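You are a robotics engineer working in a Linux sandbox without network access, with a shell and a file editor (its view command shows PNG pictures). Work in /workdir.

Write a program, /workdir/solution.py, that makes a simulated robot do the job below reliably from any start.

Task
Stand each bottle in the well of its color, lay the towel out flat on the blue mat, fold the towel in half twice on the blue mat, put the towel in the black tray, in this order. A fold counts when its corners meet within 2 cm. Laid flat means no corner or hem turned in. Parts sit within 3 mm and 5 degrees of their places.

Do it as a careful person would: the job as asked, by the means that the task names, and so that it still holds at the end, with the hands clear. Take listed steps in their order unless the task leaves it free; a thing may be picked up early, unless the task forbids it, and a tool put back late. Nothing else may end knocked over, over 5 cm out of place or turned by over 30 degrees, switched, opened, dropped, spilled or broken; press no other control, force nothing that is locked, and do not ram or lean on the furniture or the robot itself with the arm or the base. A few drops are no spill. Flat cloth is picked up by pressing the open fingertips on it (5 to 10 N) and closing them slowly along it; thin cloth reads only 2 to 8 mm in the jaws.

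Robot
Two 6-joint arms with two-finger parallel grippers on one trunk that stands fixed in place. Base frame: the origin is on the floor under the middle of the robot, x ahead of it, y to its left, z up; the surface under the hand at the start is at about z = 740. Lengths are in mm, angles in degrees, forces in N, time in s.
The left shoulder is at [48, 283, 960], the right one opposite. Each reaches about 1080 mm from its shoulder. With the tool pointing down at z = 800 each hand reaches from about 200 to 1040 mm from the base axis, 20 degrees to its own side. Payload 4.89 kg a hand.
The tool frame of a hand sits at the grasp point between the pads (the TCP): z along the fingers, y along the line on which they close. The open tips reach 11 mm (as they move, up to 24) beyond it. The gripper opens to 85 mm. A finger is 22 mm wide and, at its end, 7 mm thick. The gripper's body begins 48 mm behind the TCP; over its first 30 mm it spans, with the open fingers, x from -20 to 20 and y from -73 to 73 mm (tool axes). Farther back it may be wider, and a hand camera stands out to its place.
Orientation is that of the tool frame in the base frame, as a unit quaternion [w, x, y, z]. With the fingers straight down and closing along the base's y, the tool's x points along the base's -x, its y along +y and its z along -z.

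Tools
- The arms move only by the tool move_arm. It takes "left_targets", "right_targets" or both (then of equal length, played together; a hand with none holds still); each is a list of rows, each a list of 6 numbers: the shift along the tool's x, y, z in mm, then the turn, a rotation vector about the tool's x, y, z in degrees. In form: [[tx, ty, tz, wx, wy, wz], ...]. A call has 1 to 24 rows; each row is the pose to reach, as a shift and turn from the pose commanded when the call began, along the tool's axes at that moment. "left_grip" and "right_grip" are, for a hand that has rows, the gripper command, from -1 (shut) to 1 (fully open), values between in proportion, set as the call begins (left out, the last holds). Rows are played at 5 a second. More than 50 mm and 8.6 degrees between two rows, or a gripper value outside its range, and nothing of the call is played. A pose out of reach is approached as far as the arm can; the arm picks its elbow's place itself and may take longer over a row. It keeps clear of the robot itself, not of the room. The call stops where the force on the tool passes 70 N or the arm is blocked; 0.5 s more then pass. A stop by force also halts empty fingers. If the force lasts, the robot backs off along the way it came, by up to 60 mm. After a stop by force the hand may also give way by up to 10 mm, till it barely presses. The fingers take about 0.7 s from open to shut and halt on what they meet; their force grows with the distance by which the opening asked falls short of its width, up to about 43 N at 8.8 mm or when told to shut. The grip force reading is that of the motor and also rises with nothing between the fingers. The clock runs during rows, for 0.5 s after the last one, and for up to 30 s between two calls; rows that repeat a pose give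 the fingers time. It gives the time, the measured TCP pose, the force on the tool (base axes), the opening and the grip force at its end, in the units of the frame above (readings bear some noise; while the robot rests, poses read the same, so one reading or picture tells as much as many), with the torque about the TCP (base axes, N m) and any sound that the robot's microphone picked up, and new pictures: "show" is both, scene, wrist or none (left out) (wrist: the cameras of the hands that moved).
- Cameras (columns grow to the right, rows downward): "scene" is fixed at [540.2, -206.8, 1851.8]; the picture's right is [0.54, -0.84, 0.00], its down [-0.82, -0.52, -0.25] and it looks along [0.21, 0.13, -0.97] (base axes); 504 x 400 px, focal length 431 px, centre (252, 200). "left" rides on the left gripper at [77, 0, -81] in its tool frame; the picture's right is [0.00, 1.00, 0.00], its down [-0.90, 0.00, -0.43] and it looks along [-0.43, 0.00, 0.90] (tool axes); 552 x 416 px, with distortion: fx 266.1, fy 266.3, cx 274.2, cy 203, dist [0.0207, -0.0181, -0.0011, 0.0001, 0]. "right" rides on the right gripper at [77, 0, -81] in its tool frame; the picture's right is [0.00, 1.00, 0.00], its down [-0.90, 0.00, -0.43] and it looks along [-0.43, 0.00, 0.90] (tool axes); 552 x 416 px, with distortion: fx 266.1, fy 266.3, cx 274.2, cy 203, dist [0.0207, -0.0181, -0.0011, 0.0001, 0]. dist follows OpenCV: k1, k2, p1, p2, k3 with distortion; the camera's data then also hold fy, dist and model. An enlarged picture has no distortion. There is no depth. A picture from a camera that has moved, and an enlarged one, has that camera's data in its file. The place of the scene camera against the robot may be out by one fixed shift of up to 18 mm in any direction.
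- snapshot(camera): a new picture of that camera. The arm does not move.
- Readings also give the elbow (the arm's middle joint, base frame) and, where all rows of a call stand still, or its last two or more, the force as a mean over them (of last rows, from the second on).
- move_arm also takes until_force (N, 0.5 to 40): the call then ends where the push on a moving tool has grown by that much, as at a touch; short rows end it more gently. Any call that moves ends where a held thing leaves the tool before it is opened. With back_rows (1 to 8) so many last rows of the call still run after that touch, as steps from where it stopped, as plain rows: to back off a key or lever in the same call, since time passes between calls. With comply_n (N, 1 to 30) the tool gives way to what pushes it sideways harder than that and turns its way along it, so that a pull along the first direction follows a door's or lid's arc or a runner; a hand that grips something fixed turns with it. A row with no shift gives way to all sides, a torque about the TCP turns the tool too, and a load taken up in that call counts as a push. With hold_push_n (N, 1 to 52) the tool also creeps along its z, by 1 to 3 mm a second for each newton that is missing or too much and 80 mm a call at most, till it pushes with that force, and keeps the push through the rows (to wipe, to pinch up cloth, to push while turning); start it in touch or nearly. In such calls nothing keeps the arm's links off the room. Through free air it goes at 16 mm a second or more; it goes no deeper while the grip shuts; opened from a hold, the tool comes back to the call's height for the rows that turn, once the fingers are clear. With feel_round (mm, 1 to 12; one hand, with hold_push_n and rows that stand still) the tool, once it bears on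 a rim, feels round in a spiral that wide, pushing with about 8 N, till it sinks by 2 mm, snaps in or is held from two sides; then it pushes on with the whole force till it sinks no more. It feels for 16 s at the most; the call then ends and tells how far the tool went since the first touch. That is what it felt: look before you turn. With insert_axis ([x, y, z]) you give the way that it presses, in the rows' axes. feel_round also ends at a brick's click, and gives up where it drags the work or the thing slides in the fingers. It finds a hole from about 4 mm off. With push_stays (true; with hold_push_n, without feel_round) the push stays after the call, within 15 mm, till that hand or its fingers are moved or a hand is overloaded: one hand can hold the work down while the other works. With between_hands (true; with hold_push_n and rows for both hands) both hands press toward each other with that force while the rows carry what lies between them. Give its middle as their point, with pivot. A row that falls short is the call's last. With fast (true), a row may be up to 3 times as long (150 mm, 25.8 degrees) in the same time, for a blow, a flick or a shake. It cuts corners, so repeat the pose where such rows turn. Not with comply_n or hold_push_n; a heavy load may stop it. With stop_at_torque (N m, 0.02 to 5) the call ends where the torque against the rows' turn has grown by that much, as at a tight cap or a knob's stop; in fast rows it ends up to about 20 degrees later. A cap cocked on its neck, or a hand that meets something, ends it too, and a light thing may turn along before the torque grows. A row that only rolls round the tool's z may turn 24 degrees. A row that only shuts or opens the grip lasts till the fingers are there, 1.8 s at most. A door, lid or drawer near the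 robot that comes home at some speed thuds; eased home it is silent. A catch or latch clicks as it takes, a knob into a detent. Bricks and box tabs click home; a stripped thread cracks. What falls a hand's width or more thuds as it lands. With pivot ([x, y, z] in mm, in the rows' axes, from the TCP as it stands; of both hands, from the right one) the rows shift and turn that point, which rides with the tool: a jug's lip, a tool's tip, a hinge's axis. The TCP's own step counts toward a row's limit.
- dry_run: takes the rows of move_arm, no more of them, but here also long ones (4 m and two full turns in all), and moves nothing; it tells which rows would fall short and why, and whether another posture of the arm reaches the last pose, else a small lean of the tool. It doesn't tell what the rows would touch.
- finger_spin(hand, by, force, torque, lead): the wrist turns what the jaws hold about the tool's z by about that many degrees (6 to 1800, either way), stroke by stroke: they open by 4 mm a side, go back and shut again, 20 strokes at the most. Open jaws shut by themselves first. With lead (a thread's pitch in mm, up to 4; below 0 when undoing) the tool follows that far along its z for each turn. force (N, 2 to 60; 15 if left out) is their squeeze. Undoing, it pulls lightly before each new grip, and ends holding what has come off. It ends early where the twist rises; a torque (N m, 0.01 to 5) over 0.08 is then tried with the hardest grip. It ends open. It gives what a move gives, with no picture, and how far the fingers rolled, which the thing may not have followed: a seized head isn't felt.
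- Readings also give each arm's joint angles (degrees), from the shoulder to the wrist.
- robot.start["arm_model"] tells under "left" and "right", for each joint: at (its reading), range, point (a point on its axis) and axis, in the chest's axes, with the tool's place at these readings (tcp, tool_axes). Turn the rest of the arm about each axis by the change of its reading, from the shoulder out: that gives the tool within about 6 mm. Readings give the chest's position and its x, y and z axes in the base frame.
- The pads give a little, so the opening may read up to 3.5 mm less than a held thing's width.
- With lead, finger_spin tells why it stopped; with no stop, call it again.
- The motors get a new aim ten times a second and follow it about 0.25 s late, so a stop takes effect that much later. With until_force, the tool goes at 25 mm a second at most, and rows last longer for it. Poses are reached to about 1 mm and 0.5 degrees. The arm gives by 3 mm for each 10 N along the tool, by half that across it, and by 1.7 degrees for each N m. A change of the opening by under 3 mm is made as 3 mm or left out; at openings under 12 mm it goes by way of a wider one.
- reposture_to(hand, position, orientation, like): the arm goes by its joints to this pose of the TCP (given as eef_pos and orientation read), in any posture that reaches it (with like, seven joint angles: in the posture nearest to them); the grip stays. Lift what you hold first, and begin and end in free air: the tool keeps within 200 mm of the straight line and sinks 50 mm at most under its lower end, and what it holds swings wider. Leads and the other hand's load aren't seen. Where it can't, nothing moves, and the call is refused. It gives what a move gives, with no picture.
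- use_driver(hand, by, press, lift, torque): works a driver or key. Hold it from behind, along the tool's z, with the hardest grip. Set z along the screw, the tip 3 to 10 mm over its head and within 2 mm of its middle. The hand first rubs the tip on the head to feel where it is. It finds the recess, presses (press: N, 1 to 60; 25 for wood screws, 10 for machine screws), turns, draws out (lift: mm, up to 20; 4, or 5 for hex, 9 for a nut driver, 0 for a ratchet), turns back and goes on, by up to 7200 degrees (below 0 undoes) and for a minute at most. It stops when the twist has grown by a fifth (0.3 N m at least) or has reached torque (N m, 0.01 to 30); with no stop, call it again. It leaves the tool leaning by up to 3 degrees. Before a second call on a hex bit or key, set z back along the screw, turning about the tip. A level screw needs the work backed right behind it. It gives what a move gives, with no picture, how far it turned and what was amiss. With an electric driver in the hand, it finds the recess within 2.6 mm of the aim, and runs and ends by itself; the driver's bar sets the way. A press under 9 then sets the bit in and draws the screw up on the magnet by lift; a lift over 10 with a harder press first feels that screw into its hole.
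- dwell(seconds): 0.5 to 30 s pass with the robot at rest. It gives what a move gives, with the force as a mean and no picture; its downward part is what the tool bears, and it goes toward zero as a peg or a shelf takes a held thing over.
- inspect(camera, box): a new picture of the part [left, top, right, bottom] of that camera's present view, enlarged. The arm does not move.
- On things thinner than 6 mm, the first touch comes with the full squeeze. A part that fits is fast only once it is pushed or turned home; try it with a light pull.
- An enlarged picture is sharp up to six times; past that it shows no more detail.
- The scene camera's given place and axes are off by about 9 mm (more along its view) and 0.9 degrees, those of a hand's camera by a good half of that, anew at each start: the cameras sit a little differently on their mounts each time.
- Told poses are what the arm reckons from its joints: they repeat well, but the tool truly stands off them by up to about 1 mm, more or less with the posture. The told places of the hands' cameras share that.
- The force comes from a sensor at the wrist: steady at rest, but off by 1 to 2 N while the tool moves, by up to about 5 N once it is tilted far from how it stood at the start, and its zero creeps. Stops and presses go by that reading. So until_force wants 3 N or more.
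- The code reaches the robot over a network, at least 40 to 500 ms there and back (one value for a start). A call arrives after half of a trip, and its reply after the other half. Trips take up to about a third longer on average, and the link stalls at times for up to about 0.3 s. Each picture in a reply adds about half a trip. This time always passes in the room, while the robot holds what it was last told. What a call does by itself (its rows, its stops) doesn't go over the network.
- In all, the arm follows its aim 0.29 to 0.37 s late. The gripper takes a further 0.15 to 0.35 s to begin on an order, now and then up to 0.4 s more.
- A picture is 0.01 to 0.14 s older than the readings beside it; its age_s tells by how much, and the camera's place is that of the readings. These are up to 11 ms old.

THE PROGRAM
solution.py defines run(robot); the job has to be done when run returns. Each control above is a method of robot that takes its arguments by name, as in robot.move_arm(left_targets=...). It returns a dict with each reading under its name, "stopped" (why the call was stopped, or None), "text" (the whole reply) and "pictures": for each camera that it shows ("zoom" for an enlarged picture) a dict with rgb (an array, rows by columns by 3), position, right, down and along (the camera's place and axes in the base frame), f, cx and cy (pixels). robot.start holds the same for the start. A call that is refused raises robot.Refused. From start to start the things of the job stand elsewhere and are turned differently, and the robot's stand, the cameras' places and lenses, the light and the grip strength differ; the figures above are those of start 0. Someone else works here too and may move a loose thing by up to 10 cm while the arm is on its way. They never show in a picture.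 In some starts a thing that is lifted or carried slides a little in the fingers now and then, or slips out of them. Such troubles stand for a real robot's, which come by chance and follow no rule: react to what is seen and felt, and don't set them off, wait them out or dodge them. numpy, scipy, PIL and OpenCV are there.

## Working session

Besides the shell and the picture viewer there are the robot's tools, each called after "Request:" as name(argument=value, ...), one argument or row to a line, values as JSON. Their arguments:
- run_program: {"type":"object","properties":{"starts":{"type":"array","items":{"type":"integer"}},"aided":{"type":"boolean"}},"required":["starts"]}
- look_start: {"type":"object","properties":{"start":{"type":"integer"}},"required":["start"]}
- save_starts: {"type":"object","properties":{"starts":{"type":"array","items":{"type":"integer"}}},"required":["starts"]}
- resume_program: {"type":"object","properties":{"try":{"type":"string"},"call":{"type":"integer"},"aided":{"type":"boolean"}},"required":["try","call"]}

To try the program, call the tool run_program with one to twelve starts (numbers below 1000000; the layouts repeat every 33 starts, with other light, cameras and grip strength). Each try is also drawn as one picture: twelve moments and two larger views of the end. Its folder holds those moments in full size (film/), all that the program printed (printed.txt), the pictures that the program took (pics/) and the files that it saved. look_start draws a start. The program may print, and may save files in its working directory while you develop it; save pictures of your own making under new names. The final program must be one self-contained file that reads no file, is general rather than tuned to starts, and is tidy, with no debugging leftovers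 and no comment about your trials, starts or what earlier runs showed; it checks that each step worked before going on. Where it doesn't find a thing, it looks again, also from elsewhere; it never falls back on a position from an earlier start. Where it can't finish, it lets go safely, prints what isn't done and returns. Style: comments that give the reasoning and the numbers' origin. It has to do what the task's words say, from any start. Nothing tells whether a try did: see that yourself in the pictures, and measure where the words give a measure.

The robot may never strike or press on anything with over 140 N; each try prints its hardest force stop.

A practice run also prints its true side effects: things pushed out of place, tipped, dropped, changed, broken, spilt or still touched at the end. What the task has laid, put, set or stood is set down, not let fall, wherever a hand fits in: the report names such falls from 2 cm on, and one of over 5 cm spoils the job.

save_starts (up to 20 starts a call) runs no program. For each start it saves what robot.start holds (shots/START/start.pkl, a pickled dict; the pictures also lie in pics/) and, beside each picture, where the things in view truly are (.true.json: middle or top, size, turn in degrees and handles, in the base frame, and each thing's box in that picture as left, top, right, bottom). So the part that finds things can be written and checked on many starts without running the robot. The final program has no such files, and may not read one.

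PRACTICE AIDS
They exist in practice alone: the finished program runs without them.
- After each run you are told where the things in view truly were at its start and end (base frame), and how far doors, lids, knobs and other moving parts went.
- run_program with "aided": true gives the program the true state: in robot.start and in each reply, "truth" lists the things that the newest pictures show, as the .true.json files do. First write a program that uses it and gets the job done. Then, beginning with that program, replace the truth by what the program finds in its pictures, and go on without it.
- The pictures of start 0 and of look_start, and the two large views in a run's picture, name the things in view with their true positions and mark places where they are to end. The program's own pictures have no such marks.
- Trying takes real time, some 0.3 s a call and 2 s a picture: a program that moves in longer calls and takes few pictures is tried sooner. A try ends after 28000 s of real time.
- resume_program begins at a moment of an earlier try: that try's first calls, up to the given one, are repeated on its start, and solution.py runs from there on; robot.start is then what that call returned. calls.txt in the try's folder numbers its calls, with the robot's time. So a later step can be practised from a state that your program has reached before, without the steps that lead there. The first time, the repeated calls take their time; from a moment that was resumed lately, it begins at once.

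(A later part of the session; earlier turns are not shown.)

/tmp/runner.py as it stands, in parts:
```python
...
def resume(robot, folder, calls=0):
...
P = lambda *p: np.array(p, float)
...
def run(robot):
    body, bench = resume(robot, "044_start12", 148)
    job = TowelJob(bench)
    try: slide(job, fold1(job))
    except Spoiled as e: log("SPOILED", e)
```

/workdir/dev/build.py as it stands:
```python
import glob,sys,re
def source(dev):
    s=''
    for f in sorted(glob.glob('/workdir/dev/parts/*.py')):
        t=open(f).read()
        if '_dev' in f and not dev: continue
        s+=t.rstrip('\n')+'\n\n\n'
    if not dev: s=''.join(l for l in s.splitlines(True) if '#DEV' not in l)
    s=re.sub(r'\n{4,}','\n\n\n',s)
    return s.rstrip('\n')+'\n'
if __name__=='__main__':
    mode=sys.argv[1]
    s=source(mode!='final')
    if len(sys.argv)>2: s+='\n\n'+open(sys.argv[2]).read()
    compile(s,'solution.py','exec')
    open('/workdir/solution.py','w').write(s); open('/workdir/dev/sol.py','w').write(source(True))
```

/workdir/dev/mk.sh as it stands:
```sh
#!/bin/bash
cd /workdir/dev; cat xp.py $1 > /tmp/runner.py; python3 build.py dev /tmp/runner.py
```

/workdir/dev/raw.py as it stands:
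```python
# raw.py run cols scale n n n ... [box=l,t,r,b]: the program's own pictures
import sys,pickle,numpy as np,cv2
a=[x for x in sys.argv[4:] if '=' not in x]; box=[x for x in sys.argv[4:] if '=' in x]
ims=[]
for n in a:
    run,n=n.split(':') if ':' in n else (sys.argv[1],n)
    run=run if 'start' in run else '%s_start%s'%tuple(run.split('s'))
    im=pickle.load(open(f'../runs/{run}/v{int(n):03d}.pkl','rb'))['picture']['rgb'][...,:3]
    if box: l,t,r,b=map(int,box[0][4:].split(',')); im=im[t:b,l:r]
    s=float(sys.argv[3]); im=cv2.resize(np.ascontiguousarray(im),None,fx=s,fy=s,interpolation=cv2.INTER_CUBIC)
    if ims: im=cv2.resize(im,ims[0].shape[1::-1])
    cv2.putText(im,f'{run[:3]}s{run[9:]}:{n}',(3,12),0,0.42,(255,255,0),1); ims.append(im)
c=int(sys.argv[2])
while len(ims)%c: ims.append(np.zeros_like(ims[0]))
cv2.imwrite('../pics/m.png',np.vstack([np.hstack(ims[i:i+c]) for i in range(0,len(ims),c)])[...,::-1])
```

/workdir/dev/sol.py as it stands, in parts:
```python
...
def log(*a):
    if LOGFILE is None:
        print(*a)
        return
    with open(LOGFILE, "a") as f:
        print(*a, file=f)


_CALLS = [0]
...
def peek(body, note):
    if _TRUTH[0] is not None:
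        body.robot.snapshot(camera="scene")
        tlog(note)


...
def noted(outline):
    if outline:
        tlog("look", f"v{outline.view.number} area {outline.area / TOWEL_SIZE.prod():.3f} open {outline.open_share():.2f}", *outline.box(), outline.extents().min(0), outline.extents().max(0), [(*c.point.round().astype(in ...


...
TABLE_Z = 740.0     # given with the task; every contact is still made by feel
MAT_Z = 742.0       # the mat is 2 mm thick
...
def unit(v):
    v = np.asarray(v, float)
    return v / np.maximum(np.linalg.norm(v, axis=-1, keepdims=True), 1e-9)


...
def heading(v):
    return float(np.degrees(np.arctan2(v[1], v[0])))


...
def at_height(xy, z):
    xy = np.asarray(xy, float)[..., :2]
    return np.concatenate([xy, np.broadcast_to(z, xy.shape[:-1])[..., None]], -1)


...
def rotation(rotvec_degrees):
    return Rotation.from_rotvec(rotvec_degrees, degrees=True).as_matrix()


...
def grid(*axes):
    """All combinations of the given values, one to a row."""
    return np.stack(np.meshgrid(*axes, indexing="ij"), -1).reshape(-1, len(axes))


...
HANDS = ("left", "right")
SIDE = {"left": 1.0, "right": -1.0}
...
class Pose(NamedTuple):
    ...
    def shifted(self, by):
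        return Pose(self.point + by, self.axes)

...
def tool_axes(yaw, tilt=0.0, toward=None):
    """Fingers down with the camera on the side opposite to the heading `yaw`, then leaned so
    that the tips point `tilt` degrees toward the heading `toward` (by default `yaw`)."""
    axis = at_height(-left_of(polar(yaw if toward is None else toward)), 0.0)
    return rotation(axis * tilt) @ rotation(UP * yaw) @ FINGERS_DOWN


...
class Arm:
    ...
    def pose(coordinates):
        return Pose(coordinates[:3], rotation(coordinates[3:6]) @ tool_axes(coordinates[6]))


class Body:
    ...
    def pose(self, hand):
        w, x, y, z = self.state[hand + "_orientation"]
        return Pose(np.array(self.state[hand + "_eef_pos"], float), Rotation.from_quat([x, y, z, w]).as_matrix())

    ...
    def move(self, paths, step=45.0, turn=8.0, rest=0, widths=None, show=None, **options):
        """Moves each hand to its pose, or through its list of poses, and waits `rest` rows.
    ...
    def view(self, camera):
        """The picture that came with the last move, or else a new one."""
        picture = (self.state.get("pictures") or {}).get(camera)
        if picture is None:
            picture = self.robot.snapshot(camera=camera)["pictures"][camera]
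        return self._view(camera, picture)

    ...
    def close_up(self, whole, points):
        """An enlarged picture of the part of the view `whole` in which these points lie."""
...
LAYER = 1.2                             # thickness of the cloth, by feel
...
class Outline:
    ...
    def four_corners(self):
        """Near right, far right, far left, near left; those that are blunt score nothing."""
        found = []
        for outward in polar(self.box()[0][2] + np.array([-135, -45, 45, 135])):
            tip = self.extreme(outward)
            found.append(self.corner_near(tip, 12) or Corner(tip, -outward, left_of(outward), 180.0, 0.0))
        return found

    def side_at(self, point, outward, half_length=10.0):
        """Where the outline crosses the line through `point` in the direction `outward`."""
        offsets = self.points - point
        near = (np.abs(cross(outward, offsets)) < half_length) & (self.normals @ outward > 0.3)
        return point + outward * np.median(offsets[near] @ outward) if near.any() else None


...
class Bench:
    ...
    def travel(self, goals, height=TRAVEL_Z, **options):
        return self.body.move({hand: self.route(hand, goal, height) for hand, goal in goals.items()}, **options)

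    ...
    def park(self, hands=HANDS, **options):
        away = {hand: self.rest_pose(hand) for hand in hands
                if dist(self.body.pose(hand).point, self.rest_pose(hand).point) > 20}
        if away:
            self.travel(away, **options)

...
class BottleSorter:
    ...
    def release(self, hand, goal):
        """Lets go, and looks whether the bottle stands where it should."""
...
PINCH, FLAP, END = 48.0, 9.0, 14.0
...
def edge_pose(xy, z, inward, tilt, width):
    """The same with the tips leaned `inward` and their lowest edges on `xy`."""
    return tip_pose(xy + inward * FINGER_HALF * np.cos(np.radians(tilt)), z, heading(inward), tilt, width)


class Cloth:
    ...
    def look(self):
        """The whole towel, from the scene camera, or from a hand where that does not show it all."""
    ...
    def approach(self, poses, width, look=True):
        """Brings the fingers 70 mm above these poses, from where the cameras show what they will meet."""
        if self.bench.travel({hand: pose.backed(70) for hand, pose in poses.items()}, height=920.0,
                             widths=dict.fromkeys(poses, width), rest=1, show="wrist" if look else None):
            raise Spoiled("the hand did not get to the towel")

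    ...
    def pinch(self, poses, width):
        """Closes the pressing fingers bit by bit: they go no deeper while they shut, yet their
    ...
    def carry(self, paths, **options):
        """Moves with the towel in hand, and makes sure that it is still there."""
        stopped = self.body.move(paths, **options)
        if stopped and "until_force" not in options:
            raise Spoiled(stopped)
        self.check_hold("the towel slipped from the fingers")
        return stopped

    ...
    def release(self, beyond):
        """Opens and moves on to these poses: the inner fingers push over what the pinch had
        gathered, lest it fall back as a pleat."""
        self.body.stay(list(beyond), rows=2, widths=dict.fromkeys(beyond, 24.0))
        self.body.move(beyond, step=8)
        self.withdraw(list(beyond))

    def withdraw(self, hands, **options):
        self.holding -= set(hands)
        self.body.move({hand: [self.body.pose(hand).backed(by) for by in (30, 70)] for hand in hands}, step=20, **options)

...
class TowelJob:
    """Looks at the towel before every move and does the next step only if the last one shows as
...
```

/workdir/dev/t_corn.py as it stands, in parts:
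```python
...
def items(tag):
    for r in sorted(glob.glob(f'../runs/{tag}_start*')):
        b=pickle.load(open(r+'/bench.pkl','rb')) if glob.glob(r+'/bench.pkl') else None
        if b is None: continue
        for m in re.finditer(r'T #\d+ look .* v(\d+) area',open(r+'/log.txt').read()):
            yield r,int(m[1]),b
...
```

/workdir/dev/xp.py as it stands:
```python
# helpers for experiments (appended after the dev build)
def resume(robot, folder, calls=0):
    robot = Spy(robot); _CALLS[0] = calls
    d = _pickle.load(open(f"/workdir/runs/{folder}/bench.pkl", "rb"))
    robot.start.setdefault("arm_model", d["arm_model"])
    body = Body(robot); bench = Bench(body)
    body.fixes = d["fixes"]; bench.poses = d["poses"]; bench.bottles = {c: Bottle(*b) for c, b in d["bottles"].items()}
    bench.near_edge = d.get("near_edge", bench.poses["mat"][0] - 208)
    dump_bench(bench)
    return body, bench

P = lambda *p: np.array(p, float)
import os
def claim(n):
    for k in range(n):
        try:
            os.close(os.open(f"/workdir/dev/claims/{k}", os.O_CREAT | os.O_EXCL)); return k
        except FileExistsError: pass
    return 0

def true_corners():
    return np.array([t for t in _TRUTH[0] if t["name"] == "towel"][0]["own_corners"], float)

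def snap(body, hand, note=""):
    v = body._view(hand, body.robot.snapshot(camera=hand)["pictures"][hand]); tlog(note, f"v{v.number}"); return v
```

```bash
cd /workdir/dev; cut -c1-230 ../runs/062_start12/log.txt | grep -v "^  view"; python3 views.py 3 062s12:2 062s12:4 062s12:6
```

```text
T #150 look [[646, -194, 747], [942, -200, 743], [945, 191, 752], [651, 197, 749]] 1.0 752.0 d01 296 d23 294 d03 391 d12 391 max 492 v2 area 0.999 open 1.00 [794.    0.1  -0.5] [305.3 397.4] [295.7 394. ] [299.1 397.1] [(941, -198
  [#151 392.6s/14] R[633.2  -0.1 830.4] e[ 1.6 -1.7 -2.1] F[ 0.5 -1.4  0.9] w47.6 L[901.8  -1.6 833.9] e[ 1.1 -0.   1.4] F[-0.5  1.3  0.3] w47.6 {'right_grip': 0.13, 'left_grip': 0.13} 
  [#152 394.6s/17] R[656.6   1.2 769.4] e[-0.5 -0.1 -0.1] F[-0.1 -0.8  1.1] w47.6 L[926.2  -1.3 769.2] e[ 0.1  0.5 -0.3] F[-0.8  1.  -0.1] w47.6  
  [#153 396.2s/21] R[657.5   1.2 767. ] e[ 0.9  0.  -2.4] F[-3.  -0.9  6.3] w48.1 T[-34.1  21.2  -4.4] lev0.29 L[928.   -1.8 766. ] e[ 1.8 -0.5 -3.2] F[-4.3  1.8  6. ] w48.1 T[40.1 -1.4  3.1] lev-0.41 {'hold_push_n': 8.0} 
  [#154 397.7s/25] R[658.5   3.3 768.4] e[1.  2.1 1.4] F[-1.6  2.8  7.5] w35.6 T[-44.3  10.4   5. ] lev0.31 L[928.3  -1.9 767.2] e[ 0.3 -0.1  1.2] F[-1.6 -0.4  7.4] w35.2 T[ 7.2 -6.1 -0.8] lev-0.14 {'hold_push_n': 8.0, 'right_grip
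  [#155 399.3s/29] R[658.7   3.6 769.1] e[0.2 0.3 0.7] F[-1.3  3.5  9. ] w22.3 T[-42.3   2.7   7.5] lev0.63 L[928.3  -1.  768.3] e[0.  0.9 1.1] F[-2.7  2.2  7.2] w24.4 T[11.1 -4.1  0.9] lev-0.05 {'hold_push_n': 8.0, 'right_grip': 
  [#156 400.6s/32] R[658.9   3.3 769.4] e[ 0.2 -0.3  0.3] F[0.9 4.7 8.7] w11.3 T[-39.6   1.5   8.8] lev0.25 L[928.5  -0.9 768.6] e[0.2 0.1 0.3] F[-3.5  4.   7.2] w10.3 T[10.4 -6.   4.4] lev-0.05 {'hold_push_n': 8.0, 'right_grip': 
  [#157 406.4s/49] R[659.3   2.8 769.6] e[ 0.4 -0.5  0.2] F[1.5 3.4 8.9] w2.8 T[-28.5   3.3   4.1] lev0.13 L[928.7  -0.8 768.5] e[ 0.2  0.1 -0.1] F[-1.2  3.9  7.1] w3.7 T[  5.5 -13.    3.1] lev0.04 {'hold_push_n': 8.0, 'right_grip
T #158 pinched [[642, -174, 746], [938, -184, 743], [947, 173, 747], [651, 181, 748]] 0.92 759.0 d01 296 d23 296 d03 355 d12 357 max 464
swing 10
  [#159 411.1s/63] L[910.1 159.  975.2] e[ 0.7 -0.7 -4.9] F[-0.9  0.8 -0.9] w2.3 R[639.9 160.1 973.1] e[-0.1 -0.1 -7. ] F[ 0.5 -1.4  0.5] w2.3  
T #160 hanging [[628, 158, 770], [919, 130, 772], [930, 172, 779], [636, 164, 766]] 0.06 963.0 d01 292 d23 294 d03 11 d12 44 max 302
  [#161 416.8s/83] L[908.8 -74.5 777.1] e[-0.6  0.8 -0. ] F[-0.8  1.3 -0.1] w2.3 R[641.6 -75.5 778.4] e[ 1.6 -0.7  1.3] F[0.2 0.2 0.8] w2.8  
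T #162 down [[622, 99, 743], [920, 105, 743], [929, 100, 747], [632, 105, 748]] 0.51 767.0 d01 298 d23 297 d03 13 d12 11 max 307
  [#163 418.5s/89] L[908.8 -74.5 777.2] e[0.  0.  0.1] F[-0.6  1.3 -0.1] w23.7 R[641.6 -75.4 778.4] e[0.  0.1 0. ] F[ 0.2 -0.5  0.4] w23.7 {'left_grip': -0.44, 'right_grip': -0.44} 
  [#164 420.2s/94] L[ 909.5 -101.8  778. ] e[ 0.1 -0.5 -0.8] F[-1.   1.2  0. ] w23.7 R[ 640.  -104.9  779.3] e[ 0.  -0.1  0.2] F[ 0.3 -0.4  0.8] w23.7  
  [#165 422.0s/97] L[883.6 -90.9 842.5] e[ 0.6 -0.1  0.7] F[-0.8  0.8 -0.3] w23.7 R[ 613.2 -104.6  843.6] e[-0.4  0.4 -0.5] F[ 0.7 -1.   0. ] w23.7  
  [#166 427.4s/101] L[ 469.5  519.  1002.2] e[-0.5 -1.   2.2] F[-0.3  0.5  0.1] w23.7 R[ 470.1 -521.   998.4] e[ 0.1 -1.  -1.6] F[ 0.  -0.1  0. ] w23.7  
T #168 look [[622, 99, 743], [920, 105, 743], [927, 99, 747], [631, 103, 748]] 0.52 754.0 d01 298 d23 296 d03 11 d12 10 max 305 v4 area 0.510 open 1.00 [775.2   7.7   0.5] [307.9 200.7] [299.5 197.5] [307.1 200.1] [(928, -86, 0.8)
slide [array([701. , -82.5]), array([886. , -81.5])] [-65.1   0. ]
  [#169 433.5s/108] R[666.4 -83.  836.7] e[ 0.9 -0.5  0.1] F[-0.2 -1.1  1. ] w0.0 L[864.1 -80.5 839.1] e[ 1.   1.  -0.1] F[-0.6  1.2 -0.4] w0.0 {'right_grip': -1.0, 'left_grip': -1.0} 
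  [#170 435.4s/111] L[879.4 -80.6 773.5] e[-0.1  0.9  0.2] F[-0.3  0.8  0. ] w0.0 R[691.1 -81.5 774.3] e[0.2 1.  0.7] F[ 0.4 -1.2  0.8] w0.0  
  [#171 437.0s/116] L[880.9 -80.9 769.2] e[ 1.5 -0.3 -4.3] F[-1.6  1.8  4.3] w0.0 T[22.6  0.1 -0.4] lev-0.04 R[692.2 -82.2 770.8] e[ 1.1 -0.7 -3.5] F[ 0.  -1.4  0.8] w0.0 T[-22.7   3.1  -2.6] lev0.04 {'hold_push_n': 4.0} 
  [#172 438.6s/121] L[880.8 -80.9 769.2] e[-0.1  0.   0. ] F[-0.9  1.8  4.2] w0.0 T[24.3 -3.9 -1.9] lev-0.04 R[693.  -82.1 769.8] e[ 0.8  0.1 -1. ] F[-1.6 -2.1  5.3] w0.0 T[-17.8  19.1  -1.4] lev-0.07 {'hold_push_n': 4.0} 
  [#173 442.5s/138] L[819.4 -80.4 769. ] e[ 3.7  0.5 -0.2] F[4.4 0.5 7.7] w0.0 T[ 15.6 -15.9  -4. ] lev-0.29 R[635.6 -81.8 769.3] e[ 7.7  0.3 -0.5] F[10.9 -1.6 14.5] w0.0 T[-19.8 -20.9  -7.8] lev0.05 {'hold_push_n': 4.0} 
  [#174 443.7s/142] L[816.7 -80.6 779. ] e[-2.7 -0.2 -5. ] F[-0.3  0.9 -0.3] w0.0 R[631.4 -82.9 776.7] e[-4.2 -1.1 -7.6] F[ 0.5 -1.  -0.1] w0.0  
  [#175 449.3s/148] L[ 470.3  519.9 1000.4] e[ 0.3 -0.1  0.4] F[-0.2  0.5  0. ] w0.0 R[ 471.6 -520.6  999.1] e[ 1.6 -0.6 -0.9] F[ 0.3 -0.1 -0.2] w0.0  
T #177 look [[609, 104, 741], [895, 79, 746], [889, 59, 751], [610, 108, 748]] 0.48 762.0 d01 287 d23 283 d03 8 d12 21 max 287 v6 area 0.462 open 0.97 [737.9  -3.6  -5.8] [297.2 198.8] [276.1 179.7] [293.  196.9] [(861, -94, 0.3),
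```

View /workdir/pics/m.png

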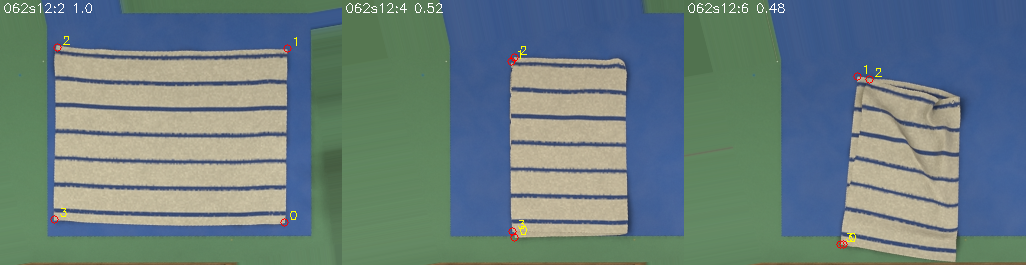

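```bash
cd /workdir/dev; cat > r3.py <<'EOF'
X, Y = P(1, 0), P(0, 1)
def fold1(job, centre=0.0, high=12, over=28.0):
    cloth, body, bench = job.cloth, job.cloth.body, job.bench
    outline = cloth.look()
    nr, fr, fl, nl = (c.point for c in outline.four_corners())
    near, far = (nr + nl) / 2, (fr + fl) / 2
    along = unit(far - near)
    poses = {"right": edge_pose(near + 7 * along, MAT_Z + LAYER, along, 16, PINCH),
             "left": edge_pose(far - 22 * along, MAT_Z + LAYER, along, 16, PINCH)}
    cloth.approach(poses, PINCH, look=False)
    cloth.pinch(poses, PINCH); peek(body, "pinched")
    end = centre - 99 + 18
    x = bench.near_edge - over + 148 + 2
    stations = [at_height((near + far) / 2 - 30 * X, MAT_Z + 110)] + [P(x, end + y, MAT_Z + z) for y, z in ((235, 215), (222, 170), (110, 75), (45, 28), (0, high), (-30, 14))]
    course = job.folder.course({h: body.pose(h) for h in HANDS}, heading(along), stations); log("swing", course[1])
    cloth.carry({h: p[:2] for h, p in course[0].items()}, step=22, rest=4); peek(body, "hanging")
    cloth.carry({h: p[2:-1] for h, p in course[0].items()}, step=16, rest=1); peek(body, "down")
    cloth.release({h: p[-1] for h, p in course[0].items()})
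    bench.park(rest=1); peek(body, "laid")

def run(robot):
    body, bench = resume(robot, "044_start12", 148)
    job = TowelJob(bench)
    try: fold1(job)
    except Spoiled as e: log("SPOILED", e)
    log("calls", _CALLS[0])
    fold2(job)

def fold2(job, pitch=65, toe=12, back=-10, high=10, short=0.0, W=50.0, inset=24.0, wide=60.0):
    cloth, body, bench = job.cloth, job.cloth.body, job.bench
    log("variant", dict(pitch=pitch, toe=toe, back=back, high=high, short=short, wide=wide))
    whole = body.view("scene")
    outline = cloth.outline(body.close_up(whole, at_height(grid([540, 900], [-150, 150]), MAT_Z)), P(700, 0), 250); noted(outline)
    _, fr, fl, _ = (c.point for c in outline.four_corners())
    gx = bench.near_edge - 6
    ys = {h: outline.side_at(P(bench.near_edge + 25, (fr + fl)[1] / 2), SIDE[h] * Y)[1] - SIDE[h] * inset for h in HANDS}
    far = {h: outline.side_at(P(750, ys[h]), X)[0] for h in HANDS}
    log("ys", ys, "far", far, fr, fl)
    def at(h, x, z, t):
        a = rotation(P(0, 90 - t, 0)) @ rotation(P(0, 0, -SIDE[h] * toe)) @ tool_axes(-90 * SIDE[h], 90, 0)
        return Pose(P(x, ys[h], z) - 25 * a[:, 2], a)
    grip = {h: at(h, gx, TABLE_Z + 1, pitch) for h in HANDS}
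    bench.travel({h: at(h, gx - 55, TABLE_Z + 50, pitch) for h in HANDS}, height=900.0, widths=dict.fromkeys(HANDS, W))
    body.move({h: [at(h, gx - 45, TABLE_Z - 4, pitch), at(h, gx, TABLE_Z - 4, pitch)] for h in HANDS}, step=15, rest=1, show="wrist")
    for h in HANDS: body.view(h)
    body.move(grip, rest=3, widths=dict.fromkeys(HANDS, 0.0), show="wrist"); cloth.holding |= set(HANDS)
    for h in HANDS: body.view(h)
    peek(body, "gripped")
    def way(*st):
        out = {}
        for h in HANDS:
            s = gx - (far[h] - 296); xf = far[h] - 148; L = 148 - s - short
            out[h] = [at(h, xf + k * L, MAT_Z + z, t) for k, z, t in st]
        return out
    cloth.carry(way((-0.88, 42, 50), (-0.5, 82, 25), (0, 98, 0), (0.5, 75, back)), step=14, rest=0); peek(body, "over")
    cloth.carry(way((0.85, 35, back), (1, high, back)), step=10, rest=2, show="wrist"); peek(body, "down")
    for h in HANDS: body.view(h)
    body.move({h: body.pose(h).shifted(P(wide / 2 - 8, 0, 3)) for h in HANDS}, step=6, rest=2, widths=dict.fromkeys(HANDS, wide)); peek(body, "opened")
    cloth.withdraw(HANDS)
    cloth.look()
EOF
rm -f claims/*; ./mk.sh r3.py
```

```text
(no output)
```

Request:
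resume_program(
  try="044_start12",
  call=148,
  aided=true,
)

```text
start 12: the program ran to its end; ended at 460 s after 36 calls; force stops 0; side effects: none; picture: runs/063_start12/film.png
truly, at the start (base frame, mm): color wheel caddy middle [693.0, -364.0, 758.0], turned 13.0 degrees; white squeeze bottle middle [786.0, 2.0, 798.0], turned 166.0 degrees; red squeeze bottle middle [925.0, 39.0, 798.0], turned 22.0 degrees; orange squeeze bottle middle [830.0, -162.0, 798.0], turned 179.0 degrees; yellow squeeze bottle middle [913.0, -148.0, 798.0], turned 59.0 degrees; green squeeze bottle middle [679.0, 35.0, 798.0], turned 78.0 degrees; blue squeeze bottle middle [773.0, -81.0, 798.0], turned 124.0 degrees; purple squeeze bottle middle [910.0, -52.0, 798.0], turned -178.0 degrees; towel middle [826.0, 359.0, 760.0], its own corners [[809.0, 337.0, 753.0], [912.0, 256.0, 758.0], [873.0, 362.0, 758.0], [728.0, 466.0, 741.0]], 27% lying open; blue mat top [815.0, -15.0, 742.0], turned -90.0 degrees; linen tray top [925.0, -398.0, 744.0], turned -96.0 degrees; black tray middle [925.0, -398.0, 752.0], turned -96.0 degrees
truly, at the end (base frame, mm): color wheel caddy middle [693.0, -364.0, 758.0], turned 13.0 degrees; white squeeze bottle middle [693.0, -365.0, 804.0], turned 166.0 degrees; red squeeze bottle middle [709.0, -312.0, 804.0], turned 92.0 degrees; orange squeeze bottle middle [747.0, -351.0, 804.0], turned -161.0 degrees; yellow squeeze bottle middle [731.0, -405.0, 804.0], turned 59.0 degrees; green squeeze bottle middle [678.0, -416.0, 804.0], turned 62.0 degrees; blue squeeze bottle middle [640.0, -377.0, 804.0], turned 134.0 degrees; purple squeeze bottle middle [656.0, -324.0, 804.0], turned 147.0 degrees; towel middle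 [780.0, 3.0, 747.0], its own corners [[850.0, 85.0, 760.0], [839.0, 99.0, 743.0], [843.0, 99.0, 745.0], [856.0, 98.0, 743.0]], 26% lying open; blue mat top [815.0, -15.0, 742.0], turned -90.0 degrees; linen tray top [925.0, -398.0, 744.0], turned -96.0 degrees
```

```bash
cd /workdir/dev; cut -c1-230 ../runs/063_start12/log.txt | grep -v "^  view\|hold_push"; python3 raw.py 063s12 4 0.75 4 5 6 7 8 9 10 12
```

```text
T #150 look [[646, -194, 747], [942, -200, 743], [945, 191, 752], [651, 197, 749]] 1.0 752.0 d01 296 d23 294 d03 391 d12 391 max 492 v2 area 0.999 open 1.00 [794.    0.1  -0.5] [305.3 397.4] [295.7 394. ] [299.1 397.1] [(941, -198
  [#151 392.6s/14] R[640.2   0.4 832.9] e[ 1.1 -1.1 -1.7] F[ 0.3 -1.   0.7] w47.6 L[908.9  -1.1 835.3] e[0.8 0.5 0.7] F[-0.5  1.   0. ] w47.6 {'right_grip': 0.13, 'left_grip': 0.13} 
  [#152 394.6s/17] R[657.6   1.1 769.2] e[-0.2 -0.1  0. ] F[-0.1 -0.5  1.1] w47.6 L[926.6  -2.3 769.9] e[-0.3 -0.4  0.7] F[-0.8  1.   0. ] w47.6  
T #158 pinched [[640, -176, 746], [937, -186, 743], [945, 175, 747], [649, 180, 748]] 0.93 759.0 d01 297 d23 296 d03 356 d12 361 max 466
swing 0
  [#159 412.6s/84] L[832.1 154.  976.2] e[ 0.3  0.1 -4.8] F[-0.3  0.3 -0.6] w2.8 R[563.  154.4 975.3] e[ 0.3  0.4 -5.7] F[ 0.3 -1.  -0.3] w2.8  
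T #160 hanging [[549, 155, 772], [843, 149, 768], [847, 167, 773], [553, 162, 768]] 0.06 967.0 d01 294 d23 294 d03 9 d12 19 max 298
  [#161 418.3s/112] L[831.1 -81.2 778.2] e[-0.7 -0.1  0.2] F[-0.9  2.1 -0.5] w3.2 R[562.9 -80.8 778.6] e[0.2 0.2 0.6] F[-0.1 -0.4 -0.1] w2.8  
T #162 down [[550, 85, 719], [840, 98, 743], [844, 98, 749], [550, 98, 732]] 0.49 769.0 d01 291 d23 294 d03 18 d12 7 max 296
  [#163 420.0s/119] L[831.1 -81.2 778.2] e[0. 0. 0.] F[-0.6  1.9 -0.6] w23.9 R[562.9 -80.7 778.6] e[0.  0.1 0. ] F[-0.1 -0.5  0. ] w23.9 {'left_grip': -0.44, 'right_grip': -0.44} 
  [#164 421.7s/124] L[ 832.3 -111.6  780.3] e[ 0.5 -0.5  0.3] F[-0.5  1.6 -0.3] w23.9 R[ 563.  -111.8  779.7] e[ 0.3 -0.8 -0.3] F[ 0.3 -0.4  1. ] w23.9  
  [#165 423.5s/128] L[ 813.  -111.5  847.6] e[-0.4  0.2 -0.1] F[-0.5  1.  -0.6] w23.9 R[ 544.  -112.1  847.4] e[ 0.5 -0.   0.5] F[ 0.2 -0.5 -0.3] w23.9  
  [#166 428.7s/134] L[470.4 519.9 999.8] e[ 0.4 -0.1 -0.2] F[0.  0.5 0.3] w23.9 R[ 469.2 -519.9  999. ] e[-0.8  0.1 -1. ] F[0.  0.4 0.1] w23.9  
T #167 laid [[556, 85, 713], [840, 98, 743], [844, 99, 749], [551, 98, 729]] 0.49 758.0 d01 286 d23 294 d03 21 d12 7 max 294
calls 167
variant {'pitch': 65, 'toe': 12, 'back': -10, 'high': 10, 'short': 0.0, 'wide': 60.0}
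T #169 look [[556, 85, 713], [840, 98, 743], [844, 99, 749], [551, 98, 729]] 0.49 758.0 d01 286 d23 294 d03 21 d12 7 max 294 v4 area 0.432 open 0.79 [717.    3.5   0. ] [261. 200.] [258.  194.8] [259.4 199. ] [(848, -95, 1.0), (84
ys {'left': np.float64(77.01096755864839), 'right': np.float64(-69.42284047928536)} far {'left': np.float64(845.5), 'right': np.float64(845.181243608739)} [847.7 -95.5] [845.5  99.1]
  [#170 435.1s/142] L[497.3  82.8 832.7] e[-1.7  0.6 32.4] F[-0.6  0.8 -0.7] w49.9 R[501.  -74.5 835.9] e[ 2.   0.1 35.6] F[ 0.6 -2.4  1.1] w49.9 {'left_grip': 0.18, 'right_grip': 0.18} 
  [#171 436.2s/143] L[497.1  83.  799.6] e[-1.9  0.8 -0.7] F[-1.3  0.5 -0.5] w49.9 R[500.9 -74.6 802.4] e[1.9 0.  2.1] F[-0.2 -2.7  1.2] w49.9 {'left_grip': 0.18, 'right_grip': 0.18} 
  [#172 438.8s/150] L[554.2  82.1 746.3] e[ 0.2 -0.1 -0. ] F[-1.3  0.9 -1. ] w49.9 R[553.5 -73.7 746. ] e[-0.5  0.9 -0.3] F[-0.3 -2.6  0.8] w49.9  
  [#173 441.2s/160] L[553.9  82.  753.3] e[-0.1 -0.2  2. ] F[-1.1  0.4  3.1] w3.2 R[554.7 -75.3 754.7] e[ 0.7 -0.7  3.4] F[ 1.4 -2.3  6.6] w2.8 {'left_grip': -1.0, 'right_grip': -1.0} 
T #174 gripped [[580, 84, 740], [838, 99, 743], [843, 99, 749], [551, 97, 756]] 0.5 758.0 d01 258 d23 292 d03 36 d12 8 max 292
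  [#175 446.6s/194] L[762.5  82.3 837.7] e[ 0.1  0.1 -3.4] F[-0.2 -0.5  1.2] w2.8 R[762.5 -74.1 835.9] e[ 0.6  0.5 -5.2] F[-0.3 -0.2  0. ] w2.3  
T #176 over [[757, 85, 810], [839, 99, 743], [843, 99, 750], [763, 98, 840]] 0.27 840.0 d01 107 d23 120 d03 33 d12 8 max 123
  [#177 450.1s/215] L[823.2  82.  777.3] e[ 0.1 -0.2  1.2] F[-1.3 -0.4  2.9] w2.8 R[822.1 -75.1 778.2] e[-0.4 -0.5  2.1] F[-3.   0.6  5.1] w2.8  
T #178 down [[817, 85, 750], [839, 99, 743], [843, 99, 748], [824, 97, 780]] 0.24 781.0 d01 27 d23 37 d03 33 d12 6 max 40
  [#179 452.4s/226] L[845.3  82.  779.4] e[ 0.1  0.  -0.9] F[-0.7 -0.1  0.9] w60.5 R[844.3 -74.8 779. ] e[ 0.2  0.3 -2.2] F[-0.2 -0.1 -0.7] w60.0 {'left_grip': 0.41, 'right_grip': 0.41} 
T #180 opened [[850, 85, 760], [839, 99, 743], [843, 99, 745], [856, 98, 743]] 0.26 762.0 d01 25 d23 13 d03 22 d12 4 max 25
  [#181 454.3s/228] L[857.3  96.9 846.5] e[-0.3  0.6 -0.3] F[-0.1  0.1  1. ] w60.5 R[856.4 -89.1 846.5] e[-0.1 -0.1  0.1] F[ 0.1 -0.3 -0.3] w60.0  
  [#182 459.1s/233] L[468.4 519.3 997.6] e[-1.6 -0.7 -2.4] F[ 0.   0.4 -0.1] w60.5 R[ 469.8 -520.4  998.4] e[-0.2 -0.4 -1.6] F[0.5 0.3 0.6] w60.0  
T #184 look [[850, 85, 760], [839, 99, 743], [843, 99, 745], [856, 98, 743]] 0.26 762.0 d01 25 d23 13 d03 22 d12 4 max 25 v12 area 0.251 open 1.00 [781.5   2.9  -0. ] [150.  203.2] [144.9 198.2] [150. 203.] [(857, -98, 1.0), (856,
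```

View /workdir/pics/m.png

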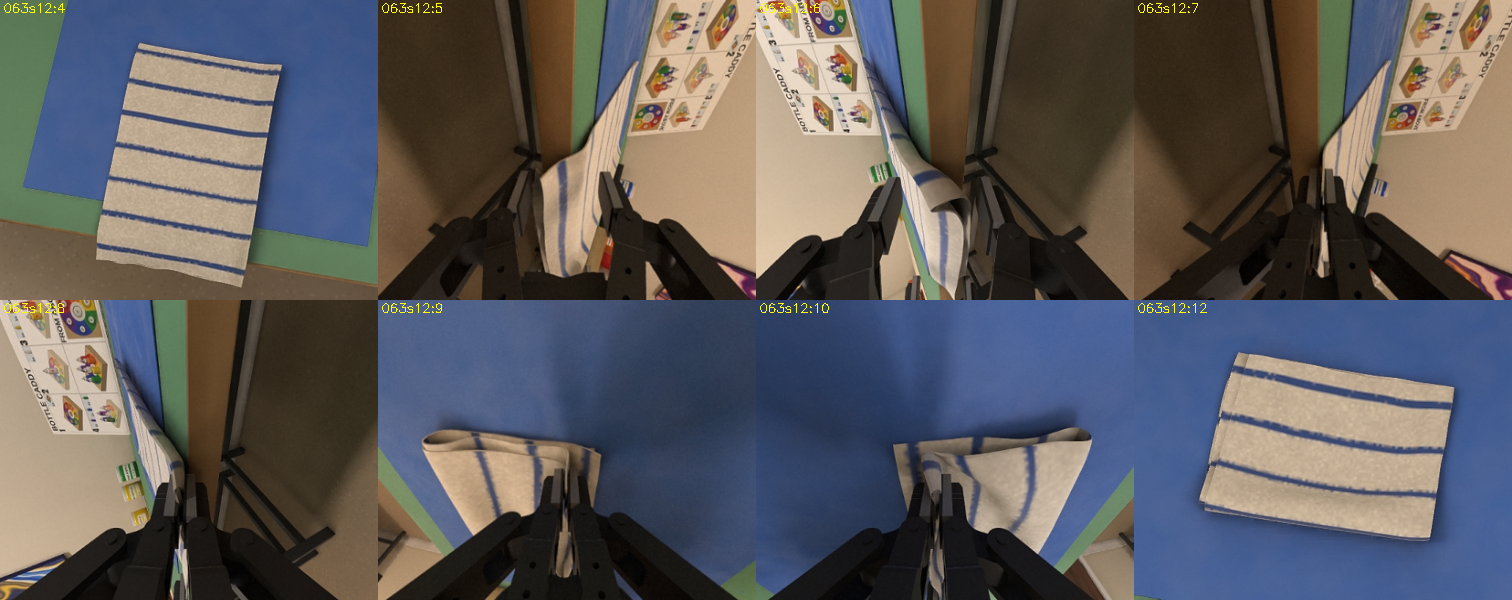

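```bash
cd /workdir/dev; python3 - <<'EOF'
s=open('r3.py').read()
s=s.replace("over=28.0","over=14.0").replace("def fold2(job, pitch=65, toe=12, back=-10, high=10, short=0.0, W=50.0, inset=24.0, wide=60.0)","def fold2(job, pitch=72, toe=16, back=-10, high=12, short=9.0, W=85.0, inset=18.0, wide=60.0)")
s=s.replace("gx = bench.near_edge - 6","gx = bench.near_edge - 5")
s=s.replace("""at(h, gx - 55, TABLE_Z + 50, pitch) for h in HANDS}, height=900.0""","""at(h, gx - 30, TABLE_Z + 90, 45) for h in HANDS}, height=900.0""")
s=s.replace("[at(h, gx - 45, TABLE_Z - 4, pitch), at(h, gx, TABLE_Z - 4, pitch)]","[at(h, gx - 22, TABLE_Z - 4, pitch), at(h, gx + 12, TABLE_Z - 4, pitch)]")
s=s.replace("""    body.move(grip, rest=3,""","""    body.move({h: at(h, gx + 4, TABLE_Z + 3, pitch) for h in HANDS}, widths=dict.fromkeys(HANDS, 45.0))
    body.move(grip, rest=3,""")
s=s.replace("TABLE_Z + 1, pitch","TABLE_Z + 3, pitch")
open('r3.py','w').write(s)
EOF
./mk.sh r3.py
```

```text
(no output)
```

Request:
resume_program(
  try="044_start12",
  call=148,
  aided=true,
)

```text
start 12: the program ran to its end; ended at 465 s after 36 calls; force stops 0; side effects: none; picture: runs/064_start12/film.png
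truly, at the start (base frame, mm): color wheel caddy middle [693.0, -364.0, 758.0], turned 13.0 degrees; white squeeze bottle middle [786.0, 2.0, 798.0], turned 166.0 degrees; red squeeze bottle middle [925.0, 39.0, 798.0], turned 22.0 degrees; orange squeeze bottle middle [830.0, -162.0, 798.0], turned 179.0 degrees; yellow squeeze bottle middle [913.0, -148.0, 798.0], turned 59.0 degrees; green squeeze bottle middle [679.0, 35.0, 798.0], turned 78.0 degrees; blue squeeze bottle middle [773.0, -81.0, 798.0], turned 124.0 degrees; purple squeeze bottle middle [910.0, -52.0, 798.0], turned -178.0 degrees; towel middle [826.0, 359.0, 760.0], its own corners [[809.0, 337.0, 753.0], [912.0, 256.0, 758.0], [873.0, 362.0, 758.0], [728.0, 466.0, 741.0]], 27% lying open; blue mat top [815.0, -15.0, 742.0], turned -90.0 degrees; linen tray top [925.0, -398.0, 744.0], turned -96.0 degrees; black tray middle [925.0, -398.0, 752.0], turned -96.0 degrees
truly, at the end (base frame, mm): color wheel caddy middle [693.0, -364.0, 758.0], turned 13.0 degrees; white squeeze bottle middle [693.0, -365.0, 804.0], turned 166.0 degrees; red squeeze bottle middle [709.0, -312.0, 804.0], turned 92.0 degrees; orange squeeze bottle middle [747.0, -351.0, 804.0], turned -161.0 degrees; yellow squeeze bottle middle [731.0, -405.0, 804.0], turned 59.0 degrees; green squeeze bottle middle [678.0, -416.0, 804.0], turned 62.0 degrees; blue squeeze bottle middle [640.0, -377.0, 804.0], turned 134.0 degrees; purple squeeze bottle middle [656.0, -324.0, 804.0], turned 147.0 degrees; towel middle [798.0, -1.0, 747.0], its own corners [[868.0, 94.0, 750.0], [862.0, 94.0, 743.0], [876.0, 75.0, 747.0], [864.0, 97.0, 744.0]], 27% lying open; blue mat top [815.0, -15.0, 742.0], turned -90.0 degrees; linen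 tray top [925.0, -398.0, 744.0], turned -96.0 degrees
```

```bash
cd /workdir/dev; cut -c1-230 ../runs/064_start12/log.txt | grep -v "^  view\|hold_push" | tail -n +12; python3 raw.py 064s12 4 0.75 4 5 6 7 8 9 10 12
```

```text
  [#165 427.5s/133] L[ 825.4 -110.9  846.6] e[-1.1 -0.2 -0.7] F[-0.3  0.8 -0.5] w23.9 R[ 556.1 -110.9  846.7] e[-0.   0.4  0. ] F[ 0.3 -0.7  0. ] w23.7  
  [#166 432.6s/137] L[ 471.5  520.1 1001.4] e[1.5 0.1 1.4] F[-0.2  0.5  0. ] w23.9 R[ 472.2 -520.7  999.9] e[ 2.2 -0.7 -0.1] F[ 0.4  0.2 -0.1] w23.7  
T #167 laid [[564, 93, 736], [861, 95, 743], [872, 74, 748], [577, 96, 747]] 0.52 760.0 d01 297 d23 296 d03 17 d12 24 max 309
calls 167
variant {'pitch': 72, 'toe': 16, 'back': -10, 'high': 12, 'short': 9.0, 'wide': 60.0}
T #169 look [[564, 93, 736], [861, 95, 743], [872, 74, 748], [577, 96, 747]] 0.52 760.0 d01 297 d23 296 d03 17 d12 24 max 309 v4 area 0.467 open 0.91 [729.6  -2.   -1. ] [285.2 201.6] [276.2 197.2] [279.3 200.6] [(867, -99, 1.0), 
ys {'left': np.float64(78.5), 'right': np.float64(-82.5)} far {'left': np.float64(865.2547521209146), 'right': np.float64(864.0094798693267)} [867.2 -98.9] [852.7  93.4]
  [#170 439.4s/146] L[531.7  85.8 845.7] e[ 1.6  0.4 -1.3] F[-0.8  1.  -0.1] w85.1 R[530.2 -88.8 847.6] e[0.1 0.6 0.6] F[ 0.3 -2.1  1. ] w85.1 {'left_grip': 1.0, 'right_grip': 1.0} 
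  [#171 442.6s/151] L[566.5  86.  743.4] e[ 0.2  0.6 -0. ] F[-1.2  0.4 -0.5] w85.1 R[566.2 -89.3 743.7] e[-0.1  0.1  0.3] F[-0.6 -2.5  0.4] w85.1  
  [#172 444.4s/155] L[558.4  85.4 750.6] e[0.1 0.  0.2] F[-0.4  0.4 -0.7] w45.3 R[558.7 -89.8 750.7] e[ 0.4 -0.4  0.3] F[ 0.3 -2.2  0.2] w45.3 {'left_grip': 0.06, 'right_grip': 0.06} 
  [#173 445.9s/162] L[554.2  84.6 751.1] e[-0.1 -0.8  0.7] F[ 0.   0.4 -0.3] w2.1 R[554.  -89.3 750.2] e[-0.3  0.1 -0.2] F[ 0.3 -2.3  1.5] w2.3 {'left_grip': -1.0, 'right_grip': -1.0} 
T #174 gripped [[565, 93, 747], [861, 95, 743], [871, 75, 748], [576, 96, 744]] 0.52 760.0 d01 296 d23 296 d03 12 d12 23 max 307
  [#175 451.7s/195] L[787.   85.3 839.9] e[ 0.  -0.1 -0.8] F[-0.5 -0.2  1.1] w2.1 R[785.  -89.1 839.3] e[-0.1  0.3 -1.4] F[-0.3 -0.3 -0.3] w2.3  
T #176 over [[785, 94, 828], [861, 95, 743], [872, 74, 750], [782, 97, 816]] 0.3 831.0 d01 114 d23 114 d03 13 d12 25 max 119
  [#177 455.4s/213] L[852.   85.9 780.6] e[-0.5  0.5  2.9] F[-2.8 -0.8  6.4] w2.1 R[850.3 -89.2 778.4] e[0.2 0.2 0.7] F[-0.1  0.7  0.1] w2.3  
T #178 down [[850, 95, 768], [862, 95, 743], [874, 74, 749], [847, 98, 757]] 0.26 770.0 d01 28 d23 37 d03 12 d12 25 max 37
  [#179 457.8s/220] L[873.8  85.6 781. ] e[-0.2 -0.3 -2.6] F[-0.6  0.2  1.3] w60.0 R[872.1 -88.8 780.5] e[-0.2  0.4 -0.9] F[ 0.  -0.7 -0.4] w60.5 {'left_grip': 0.41, 'right_grip': 0.41} 
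T #180 opened [[868, 94, 750], [862, 94, 743], [876, 75, 747], [864, 97, 744]] 0.27 764.0 d01 9 d23 25 d03 8 d12 24 max 25
  [#181 459.7s/223] L[885.8 105.4 847.7] e[0.5 0.4 0.4] F[-0.1 -0.3  0.8] w60.0 R[ 884.5 -107.9  847.5] e[0.7 0.2 0.7] F[-0.1 -0.2 -1.2] w60.5  
  [#182 464.5s/228] L[ 471.1  519.9 1000.8] e[ 1.1 -0.1  0.8] F[0.1 0.5 0.3] w60.0 R[ 469.5 -520.6  999.3] e[-0.5 -0.6 -0.7] F[ 0.7 -0.2 -0.1] w60.5  
T #184 look [[868, 94, 750], [862, 94, 743], [876, 75, 747], [864, 97, 744]] 0.27 764.0 d01 9 d23 25 d03 8 d12 24 max 25 v12 area 0.252 open 1.00 [800.5  -1.   -0. ] [152. 207.] [146.  198.8] [151. 204.] [(876, -98, 1.0), (869, 97
```

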